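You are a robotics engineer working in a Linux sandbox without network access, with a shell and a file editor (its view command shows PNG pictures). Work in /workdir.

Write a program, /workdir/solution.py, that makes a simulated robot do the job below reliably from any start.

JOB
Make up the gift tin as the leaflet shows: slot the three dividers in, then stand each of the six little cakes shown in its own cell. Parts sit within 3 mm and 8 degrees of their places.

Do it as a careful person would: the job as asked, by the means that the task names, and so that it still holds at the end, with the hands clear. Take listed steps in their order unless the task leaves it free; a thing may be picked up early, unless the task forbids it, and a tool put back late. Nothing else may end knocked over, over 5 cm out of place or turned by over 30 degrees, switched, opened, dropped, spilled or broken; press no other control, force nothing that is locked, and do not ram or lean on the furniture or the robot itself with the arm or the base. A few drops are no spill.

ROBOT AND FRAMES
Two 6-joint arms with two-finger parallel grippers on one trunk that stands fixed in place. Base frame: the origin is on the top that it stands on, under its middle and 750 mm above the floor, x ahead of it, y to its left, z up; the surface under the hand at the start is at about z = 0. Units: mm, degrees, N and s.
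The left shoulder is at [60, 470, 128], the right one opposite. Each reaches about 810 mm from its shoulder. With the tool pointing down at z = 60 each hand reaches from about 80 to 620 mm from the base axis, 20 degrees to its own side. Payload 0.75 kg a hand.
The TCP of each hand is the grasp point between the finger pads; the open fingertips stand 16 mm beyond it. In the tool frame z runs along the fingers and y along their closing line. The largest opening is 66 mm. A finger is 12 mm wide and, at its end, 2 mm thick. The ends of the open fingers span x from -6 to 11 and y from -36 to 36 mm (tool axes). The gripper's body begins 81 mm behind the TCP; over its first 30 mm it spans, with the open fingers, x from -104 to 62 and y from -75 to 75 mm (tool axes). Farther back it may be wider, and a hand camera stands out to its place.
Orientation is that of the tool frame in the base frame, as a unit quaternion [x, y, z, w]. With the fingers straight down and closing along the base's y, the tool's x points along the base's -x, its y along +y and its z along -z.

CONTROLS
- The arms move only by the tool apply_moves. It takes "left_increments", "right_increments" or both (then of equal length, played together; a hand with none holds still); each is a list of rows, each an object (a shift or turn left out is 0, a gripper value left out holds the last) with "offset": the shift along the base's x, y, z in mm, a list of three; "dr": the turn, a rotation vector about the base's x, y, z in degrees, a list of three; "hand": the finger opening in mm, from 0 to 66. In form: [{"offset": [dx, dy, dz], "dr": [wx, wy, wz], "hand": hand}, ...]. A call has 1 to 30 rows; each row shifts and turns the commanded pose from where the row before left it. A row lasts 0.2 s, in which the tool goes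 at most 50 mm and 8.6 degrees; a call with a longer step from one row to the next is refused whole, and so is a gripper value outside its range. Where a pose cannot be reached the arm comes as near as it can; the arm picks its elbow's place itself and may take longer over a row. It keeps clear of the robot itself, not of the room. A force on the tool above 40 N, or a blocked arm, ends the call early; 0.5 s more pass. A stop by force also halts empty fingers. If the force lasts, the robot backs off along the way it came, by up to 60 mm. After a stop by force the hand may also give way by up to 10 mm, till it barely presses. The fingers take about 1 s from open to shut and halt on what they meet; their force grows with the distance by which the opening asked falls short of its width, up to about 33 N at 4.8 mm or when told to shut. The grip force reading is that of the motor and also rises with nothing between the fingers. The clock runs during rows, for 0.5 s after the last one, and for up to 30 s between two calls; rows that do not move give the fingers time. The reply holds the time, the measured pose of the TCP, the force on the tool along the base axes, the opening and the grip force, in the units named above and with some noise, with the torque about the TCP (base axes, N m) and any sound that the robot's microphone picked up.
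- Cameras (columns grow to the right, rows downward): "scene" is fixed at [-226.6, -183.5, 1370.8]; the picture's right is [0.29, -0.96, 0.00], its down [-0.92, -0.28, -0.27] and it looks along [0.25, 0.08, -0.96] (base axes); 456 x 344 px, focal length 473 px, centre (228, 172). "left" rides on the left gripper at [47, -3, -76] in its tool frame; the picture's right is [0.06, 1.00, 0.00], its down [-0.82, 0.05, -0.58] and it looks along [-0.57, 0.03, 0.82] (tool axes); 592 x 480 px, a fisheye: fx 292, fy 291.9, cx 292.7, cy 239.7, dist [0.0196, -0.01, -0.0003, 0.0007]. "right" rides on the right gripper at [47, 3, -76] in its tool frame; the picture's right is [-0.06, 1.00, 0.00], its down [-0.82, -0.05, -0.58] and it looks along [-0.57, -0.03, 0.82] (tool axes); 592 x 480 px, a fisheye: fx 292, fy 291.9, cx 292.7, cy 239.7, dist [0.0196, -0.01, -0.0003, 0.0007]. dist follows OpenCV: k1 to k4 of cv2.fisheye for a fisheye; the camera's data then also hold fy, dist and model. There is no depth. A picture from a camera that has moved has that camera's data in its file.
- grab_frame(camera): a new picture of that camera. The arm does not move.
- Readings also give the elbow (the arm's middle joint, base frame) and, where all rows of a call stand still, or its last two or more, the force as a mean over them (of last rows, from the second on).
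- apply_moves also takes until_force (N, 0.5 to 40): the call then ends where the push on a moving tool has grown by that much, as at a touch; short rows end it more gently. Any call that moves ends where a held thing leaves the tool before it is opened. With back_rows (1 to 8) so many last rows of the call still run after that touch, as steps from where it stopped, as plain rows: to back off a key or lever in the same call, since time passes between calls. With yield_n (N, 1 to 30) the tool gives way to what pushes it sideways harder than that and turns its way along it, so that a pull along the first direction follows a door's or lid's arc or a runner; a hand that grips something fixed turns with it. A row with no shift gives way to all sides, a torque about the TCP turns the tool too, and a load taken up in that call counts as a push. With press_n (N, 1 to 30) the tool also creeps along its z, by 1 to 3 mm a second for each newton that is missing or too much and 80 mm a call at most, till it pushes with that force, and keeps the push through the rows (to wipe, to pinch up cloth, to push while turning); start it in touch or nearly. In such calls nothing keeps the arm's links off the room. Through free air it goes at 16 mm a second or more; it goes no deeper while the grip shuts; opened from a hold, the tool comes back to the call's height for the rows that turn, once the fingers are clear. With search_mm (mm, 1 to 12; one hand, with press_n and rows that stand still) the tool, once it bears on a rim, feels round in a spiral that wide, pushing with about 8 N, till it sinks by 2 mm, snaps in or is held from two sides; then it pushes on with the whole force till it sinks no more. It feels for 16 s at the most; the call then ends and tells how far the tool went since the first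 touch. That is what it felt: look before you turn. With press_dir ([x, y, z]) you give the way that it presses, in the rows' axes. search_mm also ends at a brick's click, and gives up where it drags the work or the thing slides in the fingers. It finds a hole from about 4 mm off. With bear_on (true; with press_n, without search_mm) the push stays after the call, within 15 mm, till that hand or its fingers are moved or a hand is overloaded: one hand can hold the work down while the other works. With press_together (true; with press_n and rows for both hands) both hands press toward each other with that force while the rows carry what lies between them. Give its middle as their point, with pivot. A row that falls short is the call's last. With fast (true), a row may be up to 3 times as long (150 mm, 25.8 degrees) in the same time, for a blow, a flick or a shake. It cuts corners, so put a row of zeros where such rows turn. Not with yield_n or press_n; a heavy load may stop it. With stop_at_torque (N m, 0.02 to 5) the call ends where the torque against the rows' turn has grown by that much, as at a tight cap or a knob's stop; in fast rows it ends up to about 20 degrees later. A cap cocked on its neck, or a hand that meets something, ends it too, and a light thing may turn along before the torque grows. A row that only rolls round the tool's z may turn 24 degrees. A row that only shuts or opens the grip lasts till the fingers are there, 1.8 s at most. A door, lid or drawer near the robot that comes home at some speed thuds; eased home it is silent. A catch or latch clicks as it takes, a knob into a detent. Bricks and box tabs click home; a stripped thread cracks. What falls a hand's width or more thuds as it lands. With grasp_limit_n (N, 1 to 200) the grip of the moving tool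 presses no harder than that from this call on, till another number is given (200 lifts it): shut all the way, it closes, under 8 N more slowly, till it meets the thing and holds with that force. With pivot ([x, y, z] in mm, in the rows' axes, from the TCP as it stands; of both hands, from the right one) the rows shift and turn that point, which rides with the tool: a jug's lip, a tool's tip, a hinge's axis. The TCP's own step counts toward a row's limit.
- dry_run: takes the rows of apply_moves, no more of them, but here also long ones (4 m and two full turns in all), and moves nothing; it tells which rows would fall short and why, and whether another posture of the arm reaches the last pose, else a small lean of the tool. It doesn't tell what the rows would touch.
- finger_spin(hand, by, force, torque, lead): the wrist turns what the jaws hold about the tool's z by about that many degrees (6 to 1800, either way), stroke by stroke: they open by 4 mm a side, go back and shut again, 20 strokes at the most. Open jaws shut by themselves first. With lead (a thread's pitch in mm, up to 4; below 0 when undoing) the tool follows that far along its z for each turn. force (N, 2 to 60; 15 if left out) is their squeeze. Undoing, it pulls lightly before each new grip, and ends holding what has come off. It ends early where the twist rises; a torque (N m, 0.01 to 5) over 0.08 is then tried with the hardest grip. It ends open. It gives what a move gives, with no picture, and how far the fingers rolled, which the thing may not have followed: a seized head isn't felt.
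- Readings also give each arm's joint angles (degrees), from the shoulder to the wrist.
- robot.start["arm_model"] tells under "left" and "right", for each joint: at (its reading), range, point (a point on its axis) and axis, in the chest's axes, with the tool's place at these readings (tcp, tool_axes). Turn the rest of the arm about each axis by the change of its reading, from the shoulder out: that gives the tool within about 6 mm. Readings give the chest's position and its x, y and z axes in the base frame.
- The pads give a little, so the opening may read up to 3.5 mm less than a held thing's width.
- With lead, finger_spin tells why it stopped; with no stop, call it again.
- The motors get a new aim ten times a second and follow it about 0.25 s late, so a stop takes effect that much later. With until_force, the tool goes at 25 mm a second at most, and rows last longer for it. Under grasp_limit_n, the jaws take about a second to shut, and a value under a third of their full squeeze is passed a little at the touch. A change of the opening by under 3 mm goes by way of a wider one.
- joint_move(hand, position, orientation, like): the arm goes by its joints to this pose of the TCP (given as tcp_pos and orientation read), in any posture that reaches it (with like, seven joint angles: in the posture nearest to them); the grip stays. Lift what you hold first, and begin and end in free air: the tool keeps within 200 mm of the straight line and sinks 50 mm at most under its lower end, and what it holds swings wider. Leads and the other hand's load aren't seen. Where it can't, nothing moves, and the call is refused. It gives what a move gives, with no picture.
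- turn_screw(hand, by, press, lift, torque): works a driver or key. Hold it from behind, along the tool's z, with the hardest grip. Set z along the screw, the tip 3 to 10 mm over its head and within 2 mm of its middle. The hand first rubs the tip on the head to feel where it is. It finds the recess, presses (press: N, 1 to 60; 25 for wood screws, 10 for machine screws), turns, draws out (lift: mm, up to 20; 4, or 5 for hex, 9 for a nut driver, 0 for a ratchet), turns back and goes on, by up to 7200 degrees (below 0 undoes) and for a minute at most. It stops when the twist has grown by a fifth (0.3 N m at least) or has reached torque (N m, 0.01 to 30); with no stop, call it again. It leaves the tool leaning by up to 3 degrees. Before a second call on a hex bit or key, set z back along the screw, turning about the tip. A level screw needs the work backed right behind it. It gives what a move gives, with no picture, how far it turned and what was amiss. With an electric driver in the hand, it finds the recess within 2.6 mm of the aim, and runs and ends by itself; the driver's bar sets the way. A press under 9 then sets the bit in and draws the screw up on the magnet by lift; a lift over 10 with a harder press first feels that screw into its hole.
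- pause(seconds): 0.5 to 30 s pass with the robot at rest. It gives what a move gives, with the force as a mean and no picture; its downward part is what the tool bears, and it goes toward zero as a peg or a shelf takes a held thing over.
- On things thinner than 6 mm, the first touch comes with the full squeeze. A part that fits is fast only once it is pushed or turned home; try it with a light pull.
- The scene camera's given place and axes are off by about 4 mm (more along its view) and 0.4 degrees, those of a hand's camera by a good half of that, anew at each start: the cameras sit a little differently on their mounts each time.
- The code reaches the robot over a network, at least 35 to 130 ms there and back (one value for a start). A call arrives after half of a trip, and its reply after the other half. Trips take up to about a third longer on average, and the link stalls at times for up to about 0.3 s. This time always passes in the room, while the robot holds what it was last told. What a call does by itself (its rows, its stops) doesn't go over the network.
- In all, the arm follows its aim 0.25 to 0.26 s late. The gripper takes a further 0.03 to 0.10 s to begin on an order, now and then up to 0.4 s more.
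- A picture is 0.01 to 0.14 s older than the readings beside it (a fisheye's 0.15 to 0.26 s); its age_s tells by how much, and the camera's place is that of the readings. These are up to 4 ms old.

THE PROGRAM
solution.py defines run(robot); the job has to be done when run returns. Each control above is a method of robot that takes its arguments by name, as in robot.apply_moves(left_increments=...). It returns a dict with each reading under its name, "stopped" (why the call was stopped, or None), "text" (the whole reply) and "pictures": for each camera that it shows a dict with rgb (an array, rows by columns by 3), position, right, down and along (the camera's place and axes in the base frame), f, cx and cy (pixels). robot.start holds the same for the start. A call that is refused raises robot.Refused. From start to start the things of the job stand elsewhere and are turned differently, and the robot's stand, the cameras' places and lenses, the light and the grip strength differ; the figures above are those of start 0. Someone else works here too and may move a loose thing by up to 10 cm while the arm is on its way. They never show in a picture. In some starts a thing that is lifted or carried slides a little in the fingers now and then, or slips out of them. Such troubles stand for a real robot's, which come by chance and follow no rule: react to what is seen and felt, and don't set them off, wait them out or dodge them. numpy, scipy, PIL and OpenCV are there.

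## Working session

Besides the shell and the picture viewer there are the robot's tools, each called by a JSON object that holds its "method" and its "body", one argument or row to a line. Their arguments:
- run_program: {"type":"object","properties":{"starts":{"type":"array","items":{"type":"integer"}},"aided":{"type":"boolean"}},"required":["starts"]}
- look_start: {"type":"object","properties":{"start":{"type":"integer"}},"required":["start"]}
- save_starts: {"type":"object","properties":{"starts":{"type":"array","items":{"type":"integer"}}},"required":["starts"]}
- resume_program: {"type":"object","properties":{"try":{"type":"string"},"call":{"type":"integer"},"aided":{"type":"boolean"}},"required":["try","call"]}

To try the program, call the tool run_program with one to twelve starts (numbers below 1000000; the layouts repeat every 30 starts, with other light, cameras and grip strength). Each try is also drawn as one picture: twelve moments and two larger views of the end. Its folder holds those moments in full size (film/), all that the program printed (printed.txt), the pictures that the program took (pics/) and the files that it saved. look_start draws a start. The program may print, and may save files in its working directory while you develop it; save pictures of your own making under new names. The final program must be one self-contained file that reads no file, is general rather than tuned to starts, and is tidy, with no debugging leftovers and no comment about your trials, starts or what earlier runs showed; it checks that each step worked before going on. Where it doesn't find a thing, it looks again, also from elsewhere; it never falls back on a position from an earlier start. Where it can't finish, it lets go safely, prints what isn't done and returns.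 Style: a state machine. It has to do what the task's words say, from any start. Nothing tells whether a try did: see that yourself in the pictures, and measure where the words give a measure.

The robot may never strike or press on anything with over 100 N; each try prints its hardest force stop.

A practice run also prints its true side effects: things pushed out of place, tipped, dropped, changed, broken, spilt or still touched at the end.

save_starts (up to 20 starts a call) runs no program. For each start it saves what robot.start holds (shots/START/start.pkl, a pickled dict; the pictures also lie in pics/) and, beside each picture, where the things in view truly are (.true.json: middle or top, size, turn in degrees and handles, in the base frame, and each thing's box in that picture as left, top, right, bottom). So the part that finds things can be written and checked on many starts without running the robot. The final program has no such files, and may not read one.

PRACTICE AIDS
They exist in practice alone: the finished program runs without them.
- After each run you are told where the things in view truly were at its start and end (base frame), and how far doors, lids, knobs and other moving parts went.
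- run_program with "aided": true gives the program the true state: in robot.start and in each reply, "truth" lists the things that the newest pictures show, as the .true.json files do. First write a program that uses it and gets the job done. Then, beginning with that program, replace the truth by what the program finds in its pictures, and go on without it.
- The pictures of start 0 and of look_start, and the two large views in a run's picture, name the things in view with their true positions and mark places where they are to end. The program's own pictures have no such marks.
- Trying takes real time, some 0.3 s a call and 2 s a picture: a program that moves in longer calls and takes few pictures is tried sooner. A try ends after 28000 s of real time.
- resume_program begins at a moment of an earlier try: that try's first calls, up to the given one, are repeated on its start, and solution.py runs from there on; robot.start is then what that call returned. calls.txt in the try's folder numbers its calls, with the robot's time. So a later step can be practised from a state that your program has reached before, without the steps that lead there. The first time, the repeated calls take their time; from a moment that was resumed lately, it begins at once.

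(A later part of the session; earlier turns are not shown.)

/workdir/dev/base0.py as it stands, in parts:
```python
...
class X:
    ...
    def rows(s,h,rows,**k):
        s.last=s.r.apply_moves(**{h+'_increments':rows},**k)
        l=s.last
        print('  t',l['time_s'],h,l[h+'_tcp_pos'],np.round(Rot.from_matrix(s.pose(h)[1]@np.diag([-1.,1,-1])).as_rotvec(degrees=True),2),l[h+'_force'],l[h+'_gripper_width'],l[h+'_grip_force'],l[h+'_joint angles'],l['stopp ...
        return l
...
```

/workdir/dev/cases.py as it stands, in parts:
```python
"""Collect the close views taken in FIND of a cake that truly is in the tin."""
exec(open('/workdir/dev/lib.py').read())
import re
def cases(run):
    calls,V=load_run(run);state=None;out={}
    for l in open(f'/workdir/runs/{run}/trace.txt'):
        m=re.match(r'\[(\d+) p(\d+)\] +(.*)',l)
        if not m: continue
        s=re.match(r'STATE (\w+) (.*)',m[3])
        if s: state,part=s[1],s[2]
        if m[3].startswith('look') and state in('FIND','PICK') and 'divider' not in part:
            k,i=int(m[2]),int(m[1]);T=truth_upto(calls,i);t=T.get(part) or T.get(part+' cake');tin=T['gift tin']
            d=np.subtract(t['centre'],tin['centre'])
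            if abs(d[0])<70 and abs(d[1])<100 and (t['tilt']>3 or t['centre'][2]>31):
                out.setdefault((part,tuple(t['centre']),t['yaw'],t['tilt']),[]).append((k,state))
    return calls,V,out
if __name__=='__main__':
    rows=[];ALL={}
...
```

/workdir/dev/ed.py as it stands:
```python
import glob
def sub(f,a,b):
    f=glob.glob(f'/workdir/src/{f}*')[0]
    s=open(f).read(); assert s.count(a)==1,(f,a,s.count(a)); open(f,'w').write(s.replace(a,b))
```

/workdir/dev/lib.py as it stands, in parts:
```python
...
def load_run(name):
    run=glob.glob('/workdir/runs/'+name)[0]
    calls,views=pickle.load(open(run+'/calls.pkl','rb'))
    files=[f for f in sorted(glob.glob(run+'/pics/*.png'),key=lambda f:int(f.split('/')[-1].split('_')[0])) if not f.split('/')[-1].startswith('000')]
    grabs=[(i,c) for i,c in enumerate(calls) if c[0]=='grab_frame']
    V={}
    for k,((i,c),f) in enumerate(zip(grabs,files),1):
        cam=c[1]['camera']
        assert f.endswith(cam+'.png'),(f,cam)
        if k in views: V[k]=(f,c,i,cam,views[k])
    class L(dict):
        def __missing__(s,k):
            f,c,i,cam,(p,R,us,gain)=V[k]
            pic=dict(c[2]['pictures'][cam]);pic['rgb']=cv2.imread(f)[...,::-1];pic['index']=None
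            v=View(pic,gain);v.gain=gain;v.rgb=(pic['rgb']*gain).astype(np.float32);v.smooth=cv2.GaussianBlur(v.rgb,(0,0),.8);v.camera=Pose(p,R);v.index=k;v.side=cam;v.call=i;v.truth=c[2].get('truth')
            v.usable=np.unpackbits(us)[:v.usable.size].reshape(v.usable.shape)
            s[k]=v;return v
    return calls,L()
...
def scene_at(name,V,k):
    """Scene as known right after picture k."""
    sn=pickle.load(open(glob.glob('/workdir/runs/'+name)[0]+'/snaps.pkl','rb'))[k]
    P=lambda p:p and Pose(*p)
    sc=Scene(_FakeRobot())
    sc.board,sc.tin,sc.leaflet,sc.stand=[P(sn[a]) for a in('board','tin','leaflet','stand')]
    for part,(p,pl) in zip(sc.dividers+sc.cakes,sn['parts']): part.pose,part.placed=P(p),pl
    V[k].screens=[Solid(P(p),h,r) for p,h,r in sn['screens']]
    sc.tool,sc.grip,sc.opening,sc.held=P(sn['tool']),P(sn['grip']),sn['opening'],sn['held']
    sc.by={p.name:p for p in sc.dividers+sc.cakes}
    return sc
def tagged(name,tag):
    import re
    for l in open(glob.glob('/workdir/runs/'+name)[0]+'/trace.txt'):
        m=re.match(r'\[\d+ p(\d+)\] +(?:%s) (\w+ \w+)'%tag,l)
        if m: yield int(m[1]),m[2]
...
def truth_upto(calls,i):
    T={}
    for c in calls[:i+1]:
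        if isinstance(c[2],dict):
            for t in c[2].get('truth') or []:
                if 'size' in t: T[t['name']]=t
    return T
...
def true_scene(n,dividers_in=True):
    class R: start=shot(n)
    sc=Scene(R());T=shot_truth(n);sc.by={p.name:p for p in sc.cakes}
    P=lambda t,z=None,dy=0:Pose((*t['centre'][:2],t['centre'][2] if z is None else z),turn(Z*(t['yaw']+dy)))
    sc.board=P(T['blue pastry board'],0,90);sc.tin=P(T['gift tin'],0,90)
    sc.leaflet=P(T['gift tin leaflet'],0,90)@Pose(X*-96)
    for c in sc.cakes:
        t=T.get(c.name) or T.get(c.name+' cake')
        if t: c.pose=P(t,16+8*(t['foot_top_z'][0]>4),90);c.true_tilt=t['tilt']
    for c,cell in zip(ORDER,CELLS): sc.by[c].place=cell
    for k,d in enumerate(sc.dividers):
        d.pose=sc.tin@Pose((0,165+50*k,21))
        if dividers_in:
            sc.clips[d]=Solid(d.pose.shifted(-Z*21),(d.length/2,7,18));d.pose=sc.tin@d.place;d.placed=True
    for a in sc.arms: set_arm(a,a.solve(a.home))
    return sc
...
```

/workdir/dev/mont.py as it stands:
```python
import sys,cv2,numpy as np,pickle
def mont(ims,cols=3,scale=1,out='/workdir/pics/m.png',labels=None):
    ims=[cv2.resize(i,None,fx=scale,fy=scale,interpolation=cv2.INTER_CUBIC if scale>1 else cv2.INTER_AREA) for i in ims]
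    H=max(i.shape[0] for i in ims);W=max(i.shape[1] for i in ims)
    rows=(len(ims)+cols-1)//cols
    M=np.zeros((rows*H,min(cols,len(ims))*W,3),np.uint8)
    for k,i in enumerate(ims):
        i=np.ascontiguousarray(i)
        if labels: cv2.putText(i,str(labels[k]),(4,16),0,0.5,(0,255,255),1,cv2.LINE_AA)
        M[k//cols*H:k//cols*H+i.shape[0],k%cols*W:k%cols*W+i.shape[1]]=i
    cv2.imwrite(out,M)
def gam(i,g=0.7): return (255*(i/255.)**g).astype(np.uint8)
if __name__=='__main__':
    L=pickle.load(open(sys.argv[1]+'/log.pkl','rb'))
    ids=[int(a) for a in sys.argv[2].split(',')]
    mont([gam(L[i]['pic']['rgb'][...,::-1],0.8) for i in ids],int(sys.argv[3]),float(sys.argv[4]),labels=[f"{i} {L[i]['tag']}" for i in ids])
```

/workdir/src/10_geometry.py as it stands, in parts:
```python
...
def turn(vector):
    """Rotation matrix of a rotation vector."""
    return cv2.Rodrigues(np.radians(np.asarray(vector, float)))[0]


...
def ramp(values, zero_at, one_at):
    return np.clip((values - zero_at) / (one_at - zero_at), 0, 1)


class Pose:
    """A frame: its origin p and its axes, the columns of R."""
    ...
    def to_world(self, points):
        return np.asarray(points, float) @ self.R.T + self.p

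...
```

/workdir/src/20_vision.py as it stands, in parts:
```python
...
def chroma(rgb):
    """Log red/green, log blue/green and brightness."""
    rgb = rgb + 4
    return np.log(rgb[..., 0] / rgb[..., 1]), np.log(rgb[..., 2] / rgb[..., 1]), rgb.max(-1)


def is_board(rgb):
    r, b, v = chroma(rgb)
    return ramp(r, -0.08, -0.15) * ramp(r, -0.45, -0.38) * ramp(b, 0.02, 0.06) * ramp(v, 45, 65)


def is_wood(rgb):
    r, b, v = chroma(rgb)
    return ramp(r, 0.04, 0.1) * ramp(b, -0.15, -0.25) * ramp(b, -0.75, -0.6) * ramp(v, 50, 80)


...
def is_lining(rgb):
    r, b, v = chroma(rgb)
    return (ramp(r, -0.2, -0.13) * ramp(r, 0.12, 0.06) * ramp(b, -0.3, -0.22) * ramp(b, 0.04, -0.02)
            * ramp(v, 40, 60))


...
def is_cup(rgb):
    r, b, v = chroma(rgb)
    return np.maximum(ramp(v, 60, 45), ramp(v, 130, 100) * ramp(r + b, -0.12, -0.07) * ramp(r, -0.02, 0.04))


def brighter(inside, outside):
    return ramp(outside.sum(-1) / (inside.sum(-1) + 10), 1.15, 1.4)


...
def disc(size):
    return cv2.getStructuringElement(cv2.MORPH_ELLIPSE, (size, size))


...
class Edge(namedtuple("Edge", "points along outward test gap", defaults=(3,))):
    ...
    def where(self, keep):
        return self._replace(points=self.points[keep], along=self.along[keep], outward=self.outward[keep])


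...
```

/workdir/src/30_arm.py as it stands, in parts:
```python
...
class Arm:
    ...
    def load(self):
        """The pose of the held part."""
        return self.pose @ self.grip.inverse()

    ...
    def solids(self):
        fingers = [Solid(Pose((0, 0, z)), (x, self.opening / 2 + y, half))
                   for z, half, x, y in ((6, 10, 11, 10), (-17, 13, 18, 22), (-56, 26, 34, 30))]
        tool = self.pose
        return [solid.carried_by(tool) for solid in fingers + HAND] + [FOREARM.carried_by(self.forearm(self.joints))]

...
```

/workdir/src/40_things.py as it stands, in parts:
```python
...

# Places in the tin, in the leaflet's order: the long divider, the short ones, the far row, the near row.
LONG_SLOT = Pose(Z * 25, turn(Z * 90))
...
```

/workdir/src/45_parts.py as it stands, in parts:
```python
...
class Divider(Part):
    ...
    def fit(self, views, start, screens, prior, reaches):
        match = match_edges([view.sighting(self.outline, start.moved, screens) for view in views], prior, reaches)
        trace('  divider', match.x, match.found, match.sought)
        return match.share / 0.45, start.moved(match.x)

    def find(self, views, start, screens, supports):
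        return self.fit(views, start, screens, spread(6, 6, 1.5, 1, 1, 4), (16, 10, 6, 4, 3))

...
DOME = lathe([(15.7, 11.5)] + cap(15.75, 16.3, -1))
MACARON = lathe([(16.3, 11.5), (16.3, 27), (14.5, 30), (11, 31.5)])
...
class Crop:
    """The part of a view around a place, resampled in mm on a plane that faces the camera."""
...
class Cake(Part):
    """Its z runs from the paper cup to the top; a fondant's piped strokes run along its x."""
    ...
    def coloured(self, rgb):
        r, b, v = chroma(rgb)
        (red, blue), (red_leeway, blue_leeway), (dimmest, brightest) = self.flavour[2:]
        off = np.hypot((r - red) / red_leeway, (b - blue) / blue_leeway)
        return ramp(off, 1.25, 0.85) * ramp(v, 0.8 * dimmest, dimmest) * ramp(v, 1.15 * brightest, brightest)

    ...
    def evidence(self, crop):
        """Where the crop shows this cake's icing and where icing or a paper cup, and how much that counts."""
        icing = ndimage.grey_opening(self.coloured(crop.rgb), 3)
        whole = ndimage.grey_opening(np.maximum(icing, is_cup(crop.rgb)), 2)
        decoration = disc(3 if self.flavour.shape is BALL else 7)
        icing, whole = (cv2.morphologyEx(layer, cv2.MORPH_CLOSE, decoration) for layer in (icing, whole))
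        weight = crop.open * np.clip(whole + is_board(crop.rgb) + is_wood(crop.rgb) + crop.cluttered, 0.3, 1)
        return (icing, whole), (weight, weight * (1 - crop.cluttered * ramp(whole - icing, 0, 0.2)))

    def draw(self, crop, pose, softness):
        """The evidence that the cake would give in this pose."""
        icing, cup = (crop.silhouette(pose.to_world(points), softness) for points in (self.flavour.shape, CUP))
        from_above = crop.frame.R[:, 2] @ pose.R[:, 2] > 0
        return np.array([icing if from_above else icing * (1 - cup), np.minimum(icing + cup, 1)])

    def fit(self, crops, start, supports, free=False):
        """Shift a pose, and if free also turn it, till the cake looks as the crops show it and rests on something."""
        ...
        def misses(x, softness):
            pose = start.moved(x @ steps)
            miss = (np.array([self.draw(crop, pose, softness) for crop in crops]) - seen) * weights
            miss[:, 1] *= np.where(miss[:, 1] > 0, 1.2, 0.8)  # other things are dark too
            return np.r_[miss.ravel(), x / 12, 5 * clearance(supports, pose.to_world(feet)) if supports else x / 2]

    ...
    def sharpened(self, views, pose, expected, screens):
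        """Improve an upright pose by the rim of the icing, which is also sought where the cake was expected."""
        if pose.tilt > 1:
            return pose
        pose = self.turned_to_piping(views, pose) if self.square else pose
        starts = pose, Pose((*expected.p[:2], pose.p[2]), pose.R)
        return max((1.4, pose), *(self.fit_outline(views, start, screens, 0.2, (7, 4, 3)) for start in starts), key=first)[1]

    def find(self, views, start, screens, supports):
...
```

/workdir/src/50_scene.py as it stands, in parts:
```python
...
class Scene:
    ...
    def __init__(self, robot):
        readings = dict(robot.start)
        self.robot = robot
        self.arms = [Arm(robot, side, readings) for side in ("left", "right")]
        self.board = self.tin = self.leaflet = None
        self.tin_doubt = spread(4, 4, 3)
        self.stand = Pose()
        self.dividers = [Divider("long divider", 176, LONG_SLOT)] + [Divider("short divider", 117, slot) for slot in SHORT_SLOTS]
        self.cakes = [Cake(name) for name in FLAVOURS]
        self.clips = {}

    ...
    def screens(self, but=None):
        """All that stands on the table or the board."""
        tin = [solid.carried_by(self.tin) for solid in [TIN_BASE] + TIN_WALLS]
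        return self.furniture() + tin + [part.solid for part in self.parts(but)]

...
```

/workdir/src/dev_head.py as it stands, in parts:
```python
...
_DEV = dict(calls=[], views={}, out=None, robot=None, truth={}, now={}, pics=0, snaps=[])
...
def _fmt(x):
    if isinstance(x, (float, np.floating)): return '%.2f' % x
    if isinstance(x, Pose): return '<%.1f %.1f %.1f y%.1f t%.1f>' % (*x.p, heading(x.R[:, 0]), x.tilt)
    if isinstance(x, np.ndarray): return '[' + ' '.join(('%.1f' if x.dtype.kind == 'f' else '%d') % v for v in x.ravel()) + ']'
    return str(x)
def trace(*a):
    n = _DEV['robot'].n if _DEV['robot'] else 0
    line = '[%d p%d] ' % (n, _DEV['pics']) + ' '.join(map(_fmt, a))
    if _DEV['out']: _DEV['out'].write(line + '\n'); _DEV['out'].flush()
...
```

View /workdir/pics/m.png

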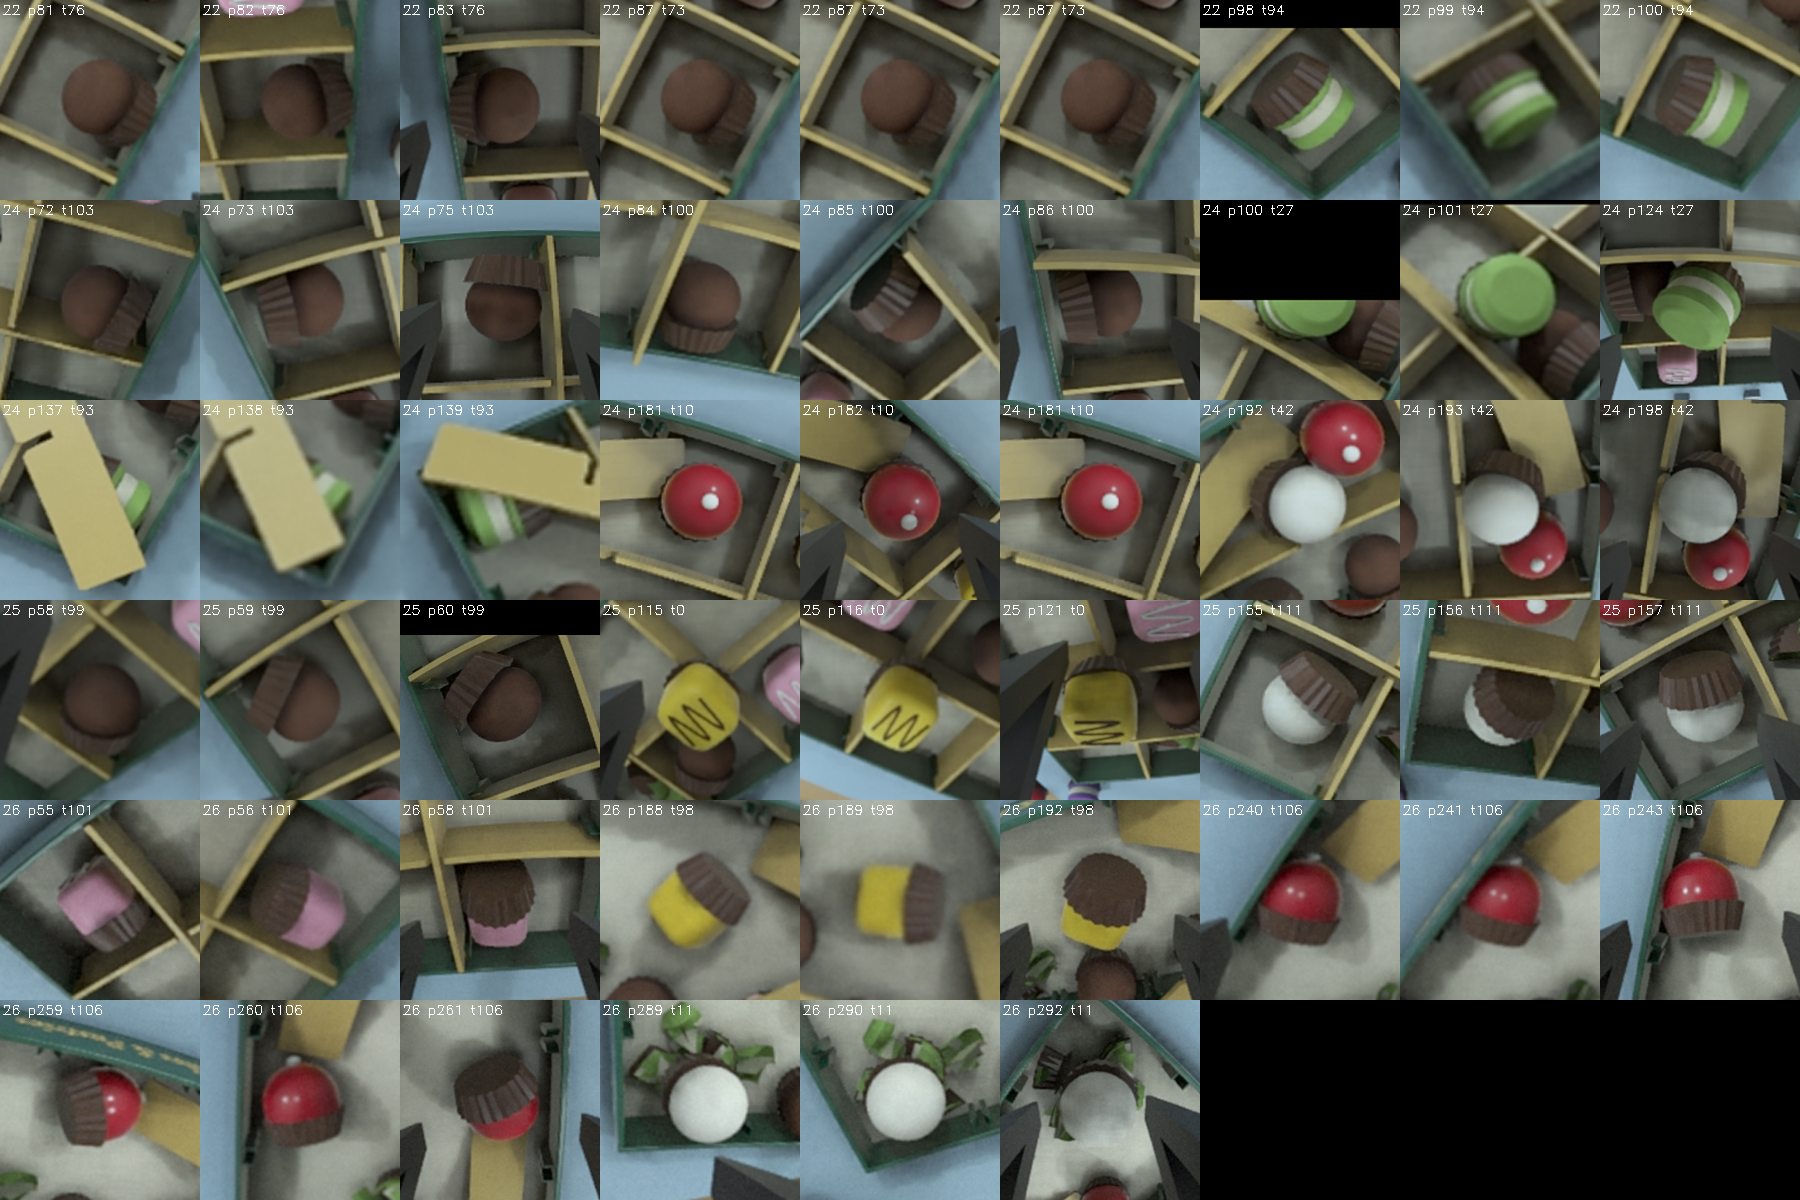

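```bash
cd /workdir && cat > dev/mkset.py <<'EOF'
"""Regression set: the last two FIND views before each CHECK_FIT (or the first two of a tipped cake in the tin)."""
exec(open('/workdir/dev/lib.py').read())
import re,os
S=[]
for path in sorted(glob.glob('/workdir/runs/0[23]*')):
    run=path.split('/')[-1]
    if run<'022' or not os.path.exists(path+'/snaps.pkl'): continue
    tr=open(path+'/trace.txt').read().split('\n')
    if not any('STATE PREPARE' in l for l in tr[:4]): continue
    calls,_=pickle.load(open(path+'/calls.pkl','rb'));snaps=pickle.load(open(path+'/snaps.pkl','rb'))
    G={};wreck=False
    for l in tr:
        m=re.match(r'\[(\d+) p(\d+)\] +(.*)',l)
        if not m: continue
        s=re.match(r'STATE (\w+) (.*)',m[3])
        if s: state,part=s[1],s[2]
        if m[3].startswith('look') and state=='FIND' and 'divider' not in part:
            k,i=int(m[2]),int(m[1]);T=truth_upto(calls,i);t=T.get(part) or T.get(part+' cake')
            if not t or T['long divider']['centre'][2]!=25 or T['short divider']['centre'][2]!=25: break
            b=T['blue pastry board'];p=Pose(*snaps[k]['board']).to_world(np.subtract(t['centre'],b['centre'])*(1,1,0))+Z*t['centre'][2]
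            d=np.subtract(t['centre'],T['gift tin']['centre']);intin=abs(d[0])<70 and abs(d[1])<100
            if math.dist(snaps[k]['tool'][0],p)<175: G.setdefault((part,tuple(t['centre']),t['yaw'],t['tilt']),[p,intin,[]])[2].append(k)
    for (part,c,yaw,tilt),(p,intin,ks) in G.items():
        for j in range(0,min(len(ks),6 if tilt>3 else 2),2):
            if j==0 or len(ks[j:j+2])==2: S.append(dict(run=run,name=part,p=p,yaw=yaw,tilt=tilt,intin=intin,ks=ks[j:j+2]))
pickle.dump(S,open('/workdir/dev/set.pkl','wb'))
print(len(S),Counter((s['intin'],s['tilt']>3) for s in S))
EOF
python dev/mkset.py; cat > dev/a.py <<'EOF'
exec(open('/workdir/dev/lib.py').read())
S=pickle.load(open('/workdir/dev/set.pkl','rb'));L={};rows=[]
sel=[s for s in S if s['intin'] and s['tilt']>3][::2]+[s for s in S if s['intin'] and s['tilt']==0 and 'choc' in s['name']][::7]
for s in sel[:14]:
    run=s['run']
    if run not in L: L={run:load_run(run)}
    calls,V=L[run];k=s['ks'][-1];sc=scene_at(run,V,k);c=sc.by[s['name']]
    cr=Crop(V[k],s['p'],sc.screens(c));r,b,v=chroma(cr.rgb);(ic,wh),(w0,w1)=c.evidence(cr)
    g=lambda a:cv2.cvtColor(np.clip(a*255,0,255).astype(np.uint8),cv2.COLOR_GRAY2BGR)
    j=lambda a:cv2.applyColorMap(np.clip(a*255,0,255).astype(np.uint8),cv2.COLORMAP_JET)
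    rows.append(np.vstack([cv2.resize(x,(128,128),interpolation=0) for x in (gam(np.clip(cr.rgb[...,::-1],0,255),.7),j(r/.8+.5),j((r+b)/.8+.5),g(ic),g(wh),g(w0),g(w1))]))
cv2.imwrite('/workdir/pics/m.png',np.hstack(rows))
EOF
python dev/a.py
```

```text
426 Counter({(np.True_, False): 190, (np.False_, False): 182, (np.False_, True): 31, (np.True_, True): 23})
```

View /workdir/pics/m.png

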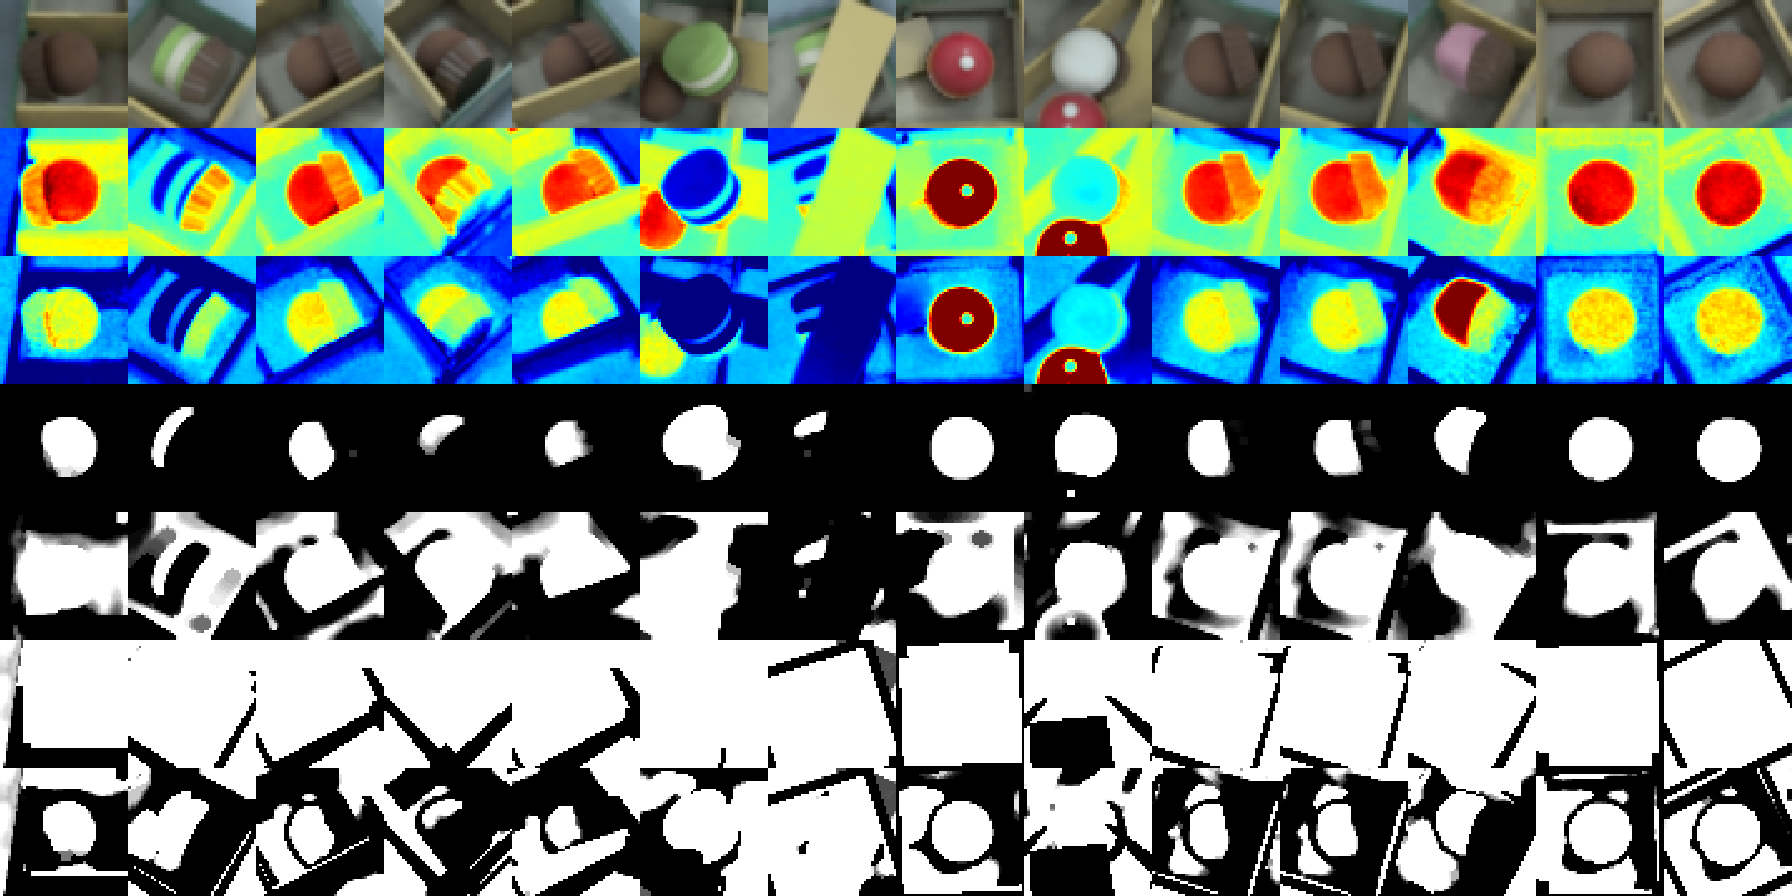

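```bash
cd /workdir && cat > dev/t_set.py <<'EOF'
"""python t_set.py OUT filter  : run Cake.find on the regression set"""
import os;os.environ['OMP_NUM_THREADS']=os.environ['OPENBLAS_NUM_THREADS']='1'
exec(open('/workdir/dev/lib.py').read())
import io,multiprocessing as mp
S=pickle.load(open('/workdir/dev/set.pkl','rb'))
for i,s in enumerate(S): s['i']=i
S=[s for s in S if not(s['run']=='032_start24' and s['ks'][0]>98)]
@functools.lru_cache(2)
def L(run): return load_run(run)
def setup(s):
    calls,V=L(s['run'])
    for k in s['ks']: sc=scene_at(s['run'],V,k)
    return sc,sc.by[s['name']],[V[k] for k in s['ks']]
def one(s):
    sc,c,views=setup(s);_DEV['out']=io.StringIO();rng=np.random.default_rng(s['i']);t=time.process_time()
    q,p=c.find(views,Pose(s['p']+rng.normal(0,1.5,3)),sc.screens(c),sc.solids(c))
    return dict(s,q=q,P=p.p,R=p.R,log=_DEV['out'].getvalue().split('\n')[-2].split(c.name)[1],t=time.process_time()-t)
def show(r):
    p=Pose(r['P'],r['R']);print(r['i'],r['run'],r['name'][:5],r['ks'],'IN' if r['intin'] else '  ','t%d'%r['tilt'],'-> t%.0f q%.2f'%(p.tilt,r['q']),_fmt(p.p-r['p']),r['log'])
if __name__=='__main__':
    sel=[s for s in S if eval(sys.argv[2],dict(s))]
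    with mp.Pool(2) as pool: out=pool.map(one,sel,chunksize=4)
    pickle.dump(out,open('/tmp/%s.pkl'%sys.argv[1],'wb'))
    for r in out:
        p=Pose(r['P'],r['R'])
        if len(sys.argv)>3 or abs(p.tilt-r['tilt'])>(12 if r['tilt']>3 else 4) or math.dist(p.p,r['p'])>3 or r['q']<1.12: show(r)
    for key in itertools.product((0,1),(0,1)):
        g=[r for r in out if (r['intin'],r['tilt']>3)==key]
        if g: print('in tin %d tipped %d:'%key,len(g),'err',np.percentile([math.dist(r['P'],r['p']) for r in g],(50,90,100)),'q',np.percentile([r['q'] for r in g],(0,10,50)),'t %.1f'%np.mean([r['t'] for r in g]))
EOF
time python dev/t_set.py base "tilt>3 or i%3==0"
```

```text
78 024_start20 choco [57, 58]    t20 -> t0 q1.36 [-0.8 0.6 -3.7]  2 0.953/0 0.932/9 0.760/68 0.822/67 0.785/91 0.829/52
247 028_start8 raspb [107, 108]    t20 -> t2 q1.36 [0.4 -0.2 0.6]  2 0.948/0 0.951/2 0.920/20 0.931/29 0.782/86 0.904/35
254 028_start9 choco [54, 55]    t19 -> t0 q1.36 [-0.4 0.8 -3.2]  2 0.955/0 0.952/11 0.904/10 0.911/31 0.896/59 0.854/66
361 032_start22 choco [81, 82] IN t76 -> t0 q1.38 [-1.2 0.7 -2.1]  2 0.964/0 0.913/13 0.848/72 0.856/63 0.934/82 0.904/75
362 032_start22 choco [87] IN t73 -> t0 q1.48 [-1.2 0.8 -2.0]  1 1.034/0
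366 032_start22 green [98, 100] IN t94 -> t128 q0.90 [-1.2 -0.5 3.0]  2 0.212/0 0.152/23 0.633/128 0.565/134 0.012/161 0.614/128
367 032_start22 lemon [133, 134]    t22 -> t0 q1.35 [-2.4 -1.3 -2.5]  2 0.946/0 0.941/9 0.776/84 0.791/68 0.778/82 0.759/67
379 032_start24 choco [72, 73] IN t103 -> t109 q1.31 [2.7 -1.2 1.3]  2 0.866/0 0.789/7 0.724/92 0.875/105 0.918/109 0.842/109
380 032_start24 choco [74, 76] IN t103 -> t111 q1.30 [3.2 -1.3 0.8]  2 0.887/0 0.757/6 0.683/73 0.881/103 0.911/111 0.803/91
381 032_start24 choco [77, 79] IN t103 -> t116 q1.32 [3.7 -2.6 1.9]  2 0.627/0 0.542/10 0.490/86 0.896/117 0.922/116 0.874/108
382 032_start24 choco [84, 85] IN t100 -> t111 q1.28 [2.8 2.1 1.0]  2 0.620/0 0.552/8 0.419/69 0.826/114 0.895/111 0.840/128
383 032_start24 choco [87, 88] IN t100 -> t118 q1.21 [1.6 2.5 10.3]  2 0.687/0 0.628/20 0.661/78 0.755/110 0.845/118 0.713/90
384 032_start24 choco [90, 91] IN t100 -> t121 q1.26 [1.9 3.2 12.0]  2 0.732/0 0.681/33 0.667/74 0.760/108 0.882/121 0.774/101
406 032_start25 choco [58, 59] IN t99 -> t106 q1.35 [2.3 -4.4 1.2]  2 0.936/0 0.864/3 0.894/85 0.946/106 0.931/104 0.812/73
407 032_start25 choco [61, 62] IN t99 -> t0 q1.35 [-0.7 0.6 -0.3]  2 0.946/0 0.793/9 0.881/75 0.945/106 0.916/97 0.836/69
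408 032_start25 choco [64, 65] IN t99 -> t0 q1.36 [-0.7 0.5 -0.4]  2 0.955/0 0.820/8 0.907/73 0.946/97 0.937/103 0.819/65
425 032_start26 pink  [55, 56] IN t101 -> t103 q1.31 [-1.9 -0.3 2.4]  2 0.825/0 0.811/40 0.916/103 0.782/86 0.756/71 0.856/111
in tin 0 tipped 0: 63 err [1.03 1.89 2.61] q [1.32 1.37 1.41] t 0.3
in tin 0 tipped 1: 30 err [1.73 2.88 3.88] q [1.33 1.34 1.36] t 0.5
in tin 1 tipped 0: 60 err [1.13 1.3  1.49] q [1.17 1.32 1.48] t 0.2
in tin 1 tipped 1: 14 err [ 3.21  9.06 12.57] q [0.9  1.18 1.31] t 0.6
real	0m38.421s
user	1m13.859s
sys	0m0.968s
```

```bash
cd /workdir && cat > dev/e.py <<'EOF'
from ed import sub
sub('20','''def brighter(inside, outside):''','''def is_brown(rgb):
    """The cups' colour, where it cannot be taken for a shadow in the tin."""
    r, b, v = chroma(rgb)
    return ramp(v, 130, 100) * ramp(r + b, -0.07, -0.02) * ramp(r, 0, 0.06)


def brighter(inside, outside):''')
sub('45','''        icing = ndimage.grey_opening(self.coloured(crop.rgb), 3)
        whole = ndimage.grey_opening(np.maximum(icing, is_cup(crop.rgb)), 2)
''','''        icing = self.coloured(crop.rgb)
        if self.flavour.shape is MACARON:  # with the filling between its shells
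            icing = cv2.morphologyEx(icing, cv2.MORPH_CLOSE, disc(9))
        icing = ndimage.grey_opening(icing, 3)
        whole = ndimage.grey_opening(np.maximum(icing, np.where(crop.cluttered, is_brown(crop.rgb), is_cup(crop.rgb))), 2)
''')
sub('45','''        return (icing, whole), (weight, weight * (1 - crop.cluttered * ramp(whole - icing, 0, 0.2)))
''','''        murky = crop.cluttered * (1 - whole) * ramp(crop.rgb.max(-1), 45, 25)
        return (icing, whole), (weight, weight * (1 - murky))
''')
EOF
cd dev && python e.py && cd .. && time python dev/t_set.py new "tilt>3 and intin or intin and i%2==0"
```

```text
30 022_start8 cocon [119, 120] IN t0 -> t0 q1.08 [-0.4 -0.2 -0.7]  2 0.753/0 0.697/8 0.615/91 0.651/68 0.647/63 0.701/52
361 032_start22 choco [81, 82] IN t76 -> t78 q1.33 [3.1 0.4 -0.5]  2 0.912/0 0.867/16 0.766/62 0.825/60 0.928/78 0.842/65
362 032_start22 choco [87] IN t73 -> t0 q1.42 [-1.2 0.8 -2.0]  1 0.997/0
380 032_start24 choco [74, 76] IN t103 -> t110 q1.21 [2.7 -1.3 -0.2]  2 0.839/0 0.739/6 0.555/80 0.819/103 0.848/110 0.726/89
382 032_start24 choco [84, 85] IN t100 -> t110 q1.21 [2.7 1.2 0.8]  2 0.593/0 0.530/7 0.365/70 0.746/110 0.849/110 0.696/117
383 032_start24 choco [87, 88] IN t100 -> t114 q1.10 [1.9 1.2 6.1]  2 0.649/0 0.595/16 0.459/76 0.677/97 0.769/114 0.662/91
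384 032_start24 choco [90, 91] IN t100 -> t111 q1.12 [2.2 1.2 5.5]  2 0.686/0 0.641/22 0.455/74 0.709/99 0.783/111 0.681/93
406 032_start25 choco [58, 59] IN t99 -> t0 q1.29 [1.0 -1.6 -0.0]  2 0.906/0 0.844/5 0.796/76 0.894/97 0.892/102 0.729/74
407 032_start25 choco [61, 62] IN t99 -> t0 q1.30 [-0.8 0.6 -0.1]  2 0.912/0 0.852/5 0.773/75 0.900/97 0.894/101 0.740/71
408 032_start25 choco [64, 65] IN t99 -> t0 q1.32 [-0.7 0.5 -0.2]  2 0.924/0 0.861/5 0.800/77 0.899/97 0.897/99 0.743/65
417 032_start25 cocon [155, 156] IN t111 -> t102 q1.01 [-2.2 -0.1 1.5]  2 0.478/0 0.645/75 0.489/119 0.345/94 0.667/103 0.704/102
in tin 1 tipped 0: 89 err [1.06 1.37 1.93] q [1.08 1.33 1.47] t 0.2
in tin 1 tipped 1: 14 err [2.58 5.21 6.48] q [1.01 1.1  1.24] t 0.6
real	0m19.696s
user	0m36.307s
sys	0m0.655s
```

```bash
cd /workdir && cat > dev/v_set.py <<'EOF'
import sys;_n=__name__;__name__='x';exec(open('/workdir/dev/t_set.py').read())
cols=[]
for s in S:
    if str(s['i']) not in sys.argv[1:]: continue
    sc,c,views=setup(s);crops=[Crop(v,s['p'],sc.screens(c)) for v in views]
    if s['tilt']>50: q,p=max((c.fit(crops,Pose(s['p'],turn(Z*y)@turn(Y*95)),sc.solids(c),True) for y in range(0,360,90)),key=first)
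    else: q,p=c.find(views,Pose(s['p']),sc.screens(c),sc.solids(c))
    print(s['i'],q,p.tilt,p.p-s['p'])
    for v,cr in zip(views,crops):
        (ic,wh),(w0,w1)=c.evidence(cr);d=c.draw(cr,p,1.5)
        rs=lambda a:cv2.resize(np.clip(a,0,255).astype(np.uint8),(150,150),interpolation=cv2.INTER_CUBIC)
        im=rs(gam(np.clip(cr.rgb[...,::-1],0,255),.6))
        for layer,col in zip(d,((0,0,255),(0,255,0))):
            cv2.drawContours(im,cv2.findContours((rs(layer*255)>127).astype(np.uint8),cv2.RETR_LIST,cv2.CHAIN_APPROX_NONE)[0],-1,col,1)
        cv2.putText(im,str(s['i']),(2,12),0,.4,(255,255,255))
        cols.append(np.vstack([rs(gam(np.clip(cr.rgb[...,::-1],0,255),.6)),im,rs(np.dstack([120*(1-w0),255*ic,255*d[0]])),rs(np.dstack([120*(1-w1),255*wh,255*d[1]]))]))
cv2.imwrite('/workdir/pics/m.png',np.hstack(cols))
EOF
python dev/v_set.py 362 383 406 417 425 30
```

```text
30 1.0769136843926388 0.00011459665254114654 [-0.49 -0.15 -0.73]
362 1.2933092611856585 72.00689975736509 [ 2.34  0.42 -0.33]
383 1.0956559586631247 113.13025467066684 [1.96 0.9  5.49]
406 1.277590231468018 99.40945349482769 [ 2.73 -2.87  0.35]
417 0.9955222195788773 101.33895019919736 [-2.21 -0.19  1.37]
425 1.2280263313670992 101.66108345524735 [-1.53 -0.24  1.67]
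```

View /workdir/pics/m.png

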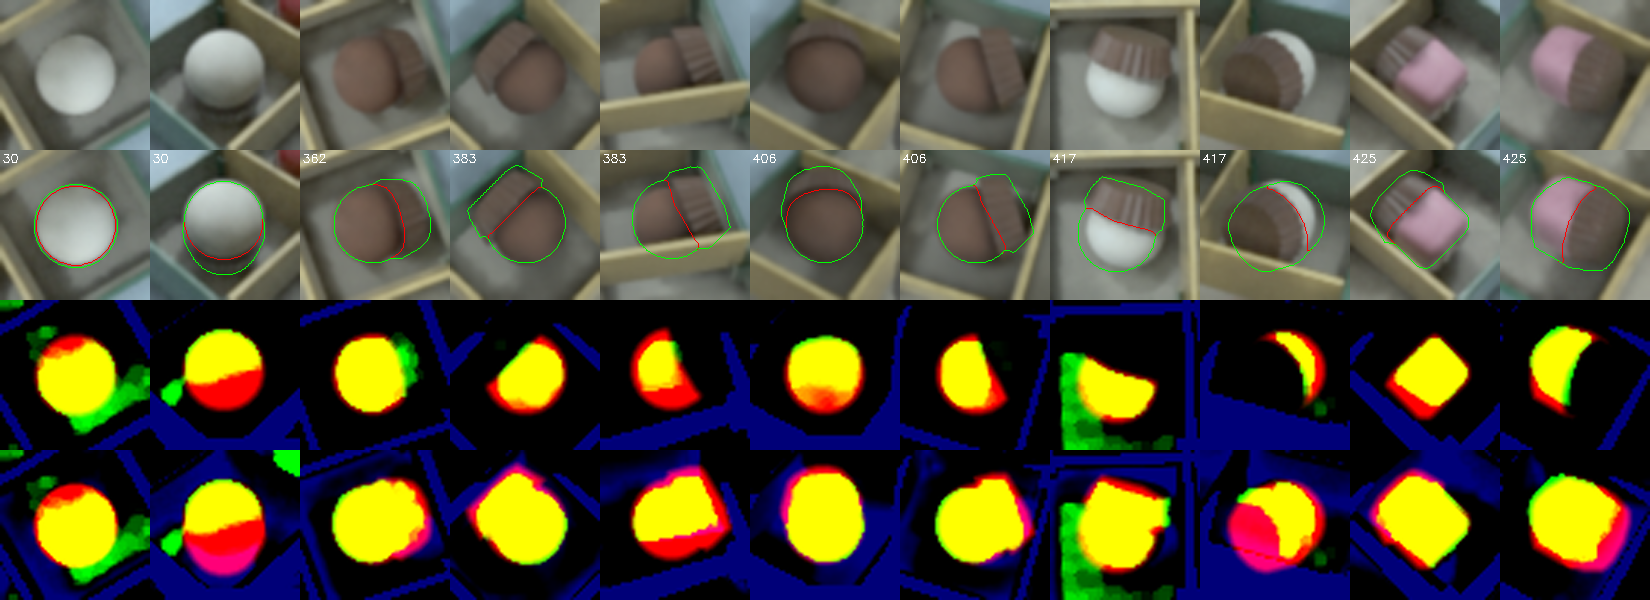

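```bash
cd /workdir && cat > dev/e.py <<'EOF'
from ed import sub
sub('20','''ramp(v, 130, 100) * ramp(r + b, -0.07, -0.02) * ramp(r, 0, 0.06)''','''ramp(v, 130, 100) * ramp(1.7 * r + b, -0.05, 0.01) * ramp(r, 0, 0.06)''')
sub('45','''        icing = ndimage.grey_opening(icing, 3)
''','''        brightness = crop.rgb.max(-1)
        shaded = crop.cluttered * self.pale * ramp(brightness / (icing * brightness + 1).max(), 0.7, 0.6)
        icing = ndimage.grey_opening(icing * (1 - shaded), 3)
''')
sub('45','''        murky = crop.cluttered * (1 - whole) * ramp(crop.rgb.max(-1), 45, 25)
        return (icing, whole), (weight, weight * (1 - murky))
''','''        murky = np.maximum(crop.cluttered * ramp(brightness, 45, 25), 0.4 * shaded * is_lining(crop.rgb))
        return (icing, whole), 2 * [weight * (1 - murky * (1 - whole))]
''')
sub('45','''        self.glossy = self.square or shape is DOME
''','''        self.glossy = self.square or shape is DOME
        self.pale = math.hypot(*self.flavour.colour) < 0.1  # in the shade it looks like the tin's lining
''')
sub('45','''        benefit = 0.043 + 0.05 * np.mean([crop.cluttered for crop in crops]) ** 2
''','''        benefit = 0.043
''')
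EOF
cd dev && python e.py && cd .. && sed -i "s/s\['ks'\]\[0\]>98/s['ks'][0]>82/" dev/t_set.py && time python dev/t_set.py new "tilt>3 and intin" all;  python dev/t_set.py new "intin and tilt<=3 and ('cho' in name or 'coc' in name or i%3==0)"
```

```text
361 032_start22 choco [81, 82] IN t76 -> t76 q1.34 [2.8 0.6 -0.2]  2 0.881/0 0.872/21 0.789/50 0.814/46 0.937/76 0.855/71
362 032_start22 choco [87] IN t73 -> t0 q1.36 [-1.2 0.8 -2.0]  1 0.949/0 0.938/29 0.883/24 0.744/91 0.919/73 0.882/51
366 032_start22 green [98, 100] IN t94 -> t84 q1.25 [1.8 -1.0 -0.0]  2 0.652/0 0.637/19 0.874/84 0.693/102 0.576/85 0.662/74
379 032_start24 choco [72, 73] IN t103 -> t106 q1.27 [1.8 -1.1 0.4]  2 0.794/0 0.749/5 0.632/83 0.845/101 0.889/106 0.695/119
380 032_start24 choco [74, 76] IN t103 -> t109 q1.27 [2.6 -1.4 0.8]  2 0.815/0 0.752/5 0.534/79 0.827/102 0.889/109 0.743/88
381 032_start24 choco [77, 79] IN t103 -> t110 q1.27 [2.1 -1.2 0.7]  2 0.588/0 0.554/3 0.371/73 0.823/117 0.891/110 0.738/97
406 032_start25 choco [58, 59] IN t99 -> t97 q1.30 [1.8 -3.0 0.2]  2 0.868/0 0.841/6 0.785/78 0.908/97 0.895/97 0.753/64
407 032_start25 choco [61, 62] IN t99 -> t96 q1.30 [2.0 -2.8 0.3]  2 0.878/0 0.851/6 0.763/75 0.912/96 0.909/98 0.754/65
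408 032_start25 choco [64, 65] IN t99 -> t94 q1.31 [1.8 -2.8 0.5]  2 0.885/0 0.857/7 0.768/73 0.918/94 0.912/100 0.749/65
417 032_start25 cocon [155, 156] IN t111 -> t110 q1.25 [0.4 0.4 1.7]  2 0.335/0 0.830/105 0.792/117 0.315/100 0.850/114 0.873/110
425 032_start26 pink  [55, 56] IN t101 -> t102 q1.26 [-1.5 -0.4 1.7]  2 0.745/0 0.748/19 0.882/102 0.729/85 0.614/73 0.756/94
in tin 1 tipped 1: 11 err [2.58 3.44 3.51] q [1.25 1.25 1.27] t 0.6
in tin 1 tipped 0: 92 err [1.21 1.46 1.92] q [1.14 1.28 1.4 ] t 0.3
real	0m6.445s
user	0m9.403s
sys	0m0.363s
```

```bash
cd /workdir && cat > dev/e.py <<'EOF'
from ed import sub
sub('45','''        weight = crop.open * np.clip(whole + is_board(crop.rgb) + is_wood(crop.rgb) + crop.cluttered, 0.3, 1)
        murky = np.maximum(crop.cluttered * ramp(brightness, 45, 25), 0.4 * shaded * is_lining(crop.rgb))
        return (icing, whole), 2 * [weight * (1 - murky * (1 - whole))]
''','''        murky = np.maximum(crop.cluttered * ramp(brightness, 45, 25), 0.4 * shaded * is_lining(crop.rgb))
        plain = np.clip(whole + is_board(crop.rgb) + is_wood(crop.rgb) + crop.cluttered, 0.3, 1)
        weight = crop.open * plain * (1 - murky * (1 - whole))
        return (icing, whole), (weight, weight * (1.2 - 0.4 * whole * ~crop.cluttered))  # other things are dark too
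''')
sub('45','''            miss[:, 1] *= np.where(miss[:, 1] > 0, 1.2, 0.8)  # other things are dark too
''','')
sub('45','''        benefit = 0.043
        fits = [(quality + benefit, self.sharpened(views, pose, start, screens))]
        if quality + benefit < 1.4:
''','''        quality += 0.043  # in doubt it stands upright
        fits = [(quality, self.sharpened(views, pose, start, screens))]
        if quality < 1.4:
''')
EOF
cd dev && python e.py && cd .. && time python dev/t_set.py new "tilt>3 and intin" all;  python dev/t_set.py new "not(intin and tilt>3)"; python - <<'EOF'
import pickle,re
o=pickle.load(open('/tmp/new.pkl','rb'));m=[]
for r in o:
    f=[(float(a),int(b)) for a,b in re.findall(r'(-?\d\.\d+)/(\d+)',r['log'])]
    if r['tilt']<=3 and len(f)>1: m.append((round(f[0][0]-max([q for q,t in f if t>4]),3),r['i'],r['name'],bool(r['intin']),r['log']))
for x in sorted(m)[:12]: print(x)
EOF
```

```text
361 032_start22 choco [81, 82] IN t76 -> t77 q1.33 [3.0 0.7 0.2]  2 0.845/0 0.855/27 0.788/43 0.829/48 0.931/77 0.809/65
362 032_start22 choco [87] IN t73 -> t35 q1.32 [1.7 0.8 2.8]  1 0.892/0 0.927/35 0.854/30 0.702/96 0.848/91 0.865/40
366 032_start22 green [98, 100] IN t94 -> t86 q1.24 [1.6 -0.8 -0.1]  2 0.640/0 0.622/14 0.870/86 0.684/101 0.539/84 0.657/72
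379 032_start24 choco [72, 73] IN t103 -> t106 q1.27 [2.0 -1.0 0.9]  2 0.771/0 0.743/6 0.555/78 0.847/100 0.891/106 0.741/113
380 032_start24 choco [74, 76] IN t103 -> t108 q1.27 [2.3 -1.1 0.6]  2 0.793/0 0.766/4 0.538/75 0.759/108 0.888/108 0.679/85
381 032_start24 choco [77, 79] IN t103 -> t109 q1.27 [2.0 -1.1 1.2]  2 0.574/0 0.546/5 0.354/73 0.815/112 0.886/109 0.603/95
406 032_start25 choco [58, 59] IN t99 -> t94 q1.29 [1.6 -2.6 0.5]  2 0.845/0 0.826/9 0.741/76 0.905/94 0.892/96 0.709/71
407 032_start25 choco [61, 62] IN t99 -> t96 q1.30 [1.8 -2.5 0.3]  2 0.855/0 0.836/9 0.705/76 0.908/96 0.897/96 0.733/63
408 032_start25 choco [64, 65] IN t99 -> t92 q1.29 [1.7 -2.5 0.7]  2 0.861/0 0.841/10 0.730/76 0.905/92 0.899/94 0.728/64
417 032_start25 cocon [155, 156] IN t111 -> t114 q1.25 [0.5 1.1 2.1]  2 0.318/0 0.659/90 0.654/118 0.288/98 0.816/117 0.875/114
425 032_start26 pink  [55, 56] IN t101 -> t101 q1.25 [-1.1 -0.4 1.8]  2 0.729/0 0.745/25 0.878/101 0.716/86 0.592/67 0.668/77
in tin 1 tipped 1: 11 err [2.67 3.11 3.38] q [1.24 1.25 1.27] t 0.6
30 022_start8 cocon [119, 120] IN t0 -> t0 q1.10 [-0.4 -0.2 -0.9]  2 0.772/0 0.755/8 0.751/96 0.731/76 0.725/85 0.698/93
78 024_start20 choco [57, 58]    t20 -> t0 q1.36 [-0.8 0.6 -3.7]  2 0.952/0 0.933/8 0.772/58 0.823/66 0.785/91 0.826/52
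247 028_start8 raspb [107, 108]    t20 -> t1 q1.36 [0.4 -0.3 0.9]  2 0.942/0 0.950/1 0.921/27 0.931/30 0.783/85 0.887/34
367 032_start22 lemon [133, 134]    t22 -> t0 q1.35 [-2.4 -1.3 -2.5]  2 0.946/0 0.940/14 0.779/84 0.796/72 0.779/82 0.736/69
372 032_start22 lemon [166, 167] IN t0 -> t3 q1.25 [2.2 0.7 4.3]  2 0.871/0 0.876/3 0.719/52 0.634/89 0.845/82 0.761/72
411 032_start25 lemon [115, 116] IN t0 -> t0 q1.05 [0.3 -0.4 -0.1]  2 0.732/0 0.704/17 0.651/54 0.679/102 0.641/73 0.489/70
in tin 0 tipped 0: 177 err [0.93 1.53 2.63] q [1.27 1.38 1.43] t 0.3
in tin 0 tipped 1: 30 err [1.67 2.72 3.88] q [1.33 1.34 1.36] t 0.5
in tin 1 tipped 0: 188 err [1.05 1.36 4.89] q [1.05 1.29 1.41] t 0.2
(0.0, 145, 'pink fondant', True, ' 1 0.965/0 0.965/12 0.789/94 0.749/97 0.735/91 0.872/65')
(0.014, 371, 'lemon fondant', True, ' 2 0.834/0 0.804/18 0.524/73 0.691/59 0.820/84 0.770/77')
(0.017, 30, 'coconut ball', True, ' 2 0.772/0 0.755/8 0.751/96 0.731/76 0.725/85 0.698/93')
(0.02, 72, 'raspberry dome', False, ' 2 0.965/0 0.945/9 0.766/90 0.806/65 0.811/70 0.836/68')
(0.02, 75, 'coconut ball', True, ' 1 0.972/0 0.945/9 0.952/88 0.923/70 0.807/92 0.915/87')
(0.022, 370, 'lemon fondant', True, ' 2 0.897/0 0.875/18 0.759/34 0.734/68 0.727/62 0.821/81')
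(0.023, 375, 'pink fondant', True, ' 2 0.965/0 0.942/13 0.851/65 0.877/78 0.876/75 0.826/49')
(0.025, 28, 'coconut ball', True, ' 1 0.891/0 0.808/4 0.830/97 0.767/98 0.778/104 0.866/80')
(0.025, 158, 'pink fondant', False, ' 2 0.969/0 0.944/6 0.719/94 0.768/66 0.762/73 0.869/63')
(0.025, 300, 'raspberry dome', False, ' 2 0.976/0 0.951/6 0.805/69 0.883/59 0.882/71 0.762/71')
(0.025, 358, 'pink fondant', False, ' 2 0.972/0 0.947/5 0.738/93 0.890/63 0.817/69 0.803/52')
(0.025, 373, 'lemon fondant', True, ' 2 0.881/0 0.856/15 0.714/43 0.743/59 0.832/71 0.807/77')
real	0m5.614s
user	0m8.349s
sys	0m0.284s
```

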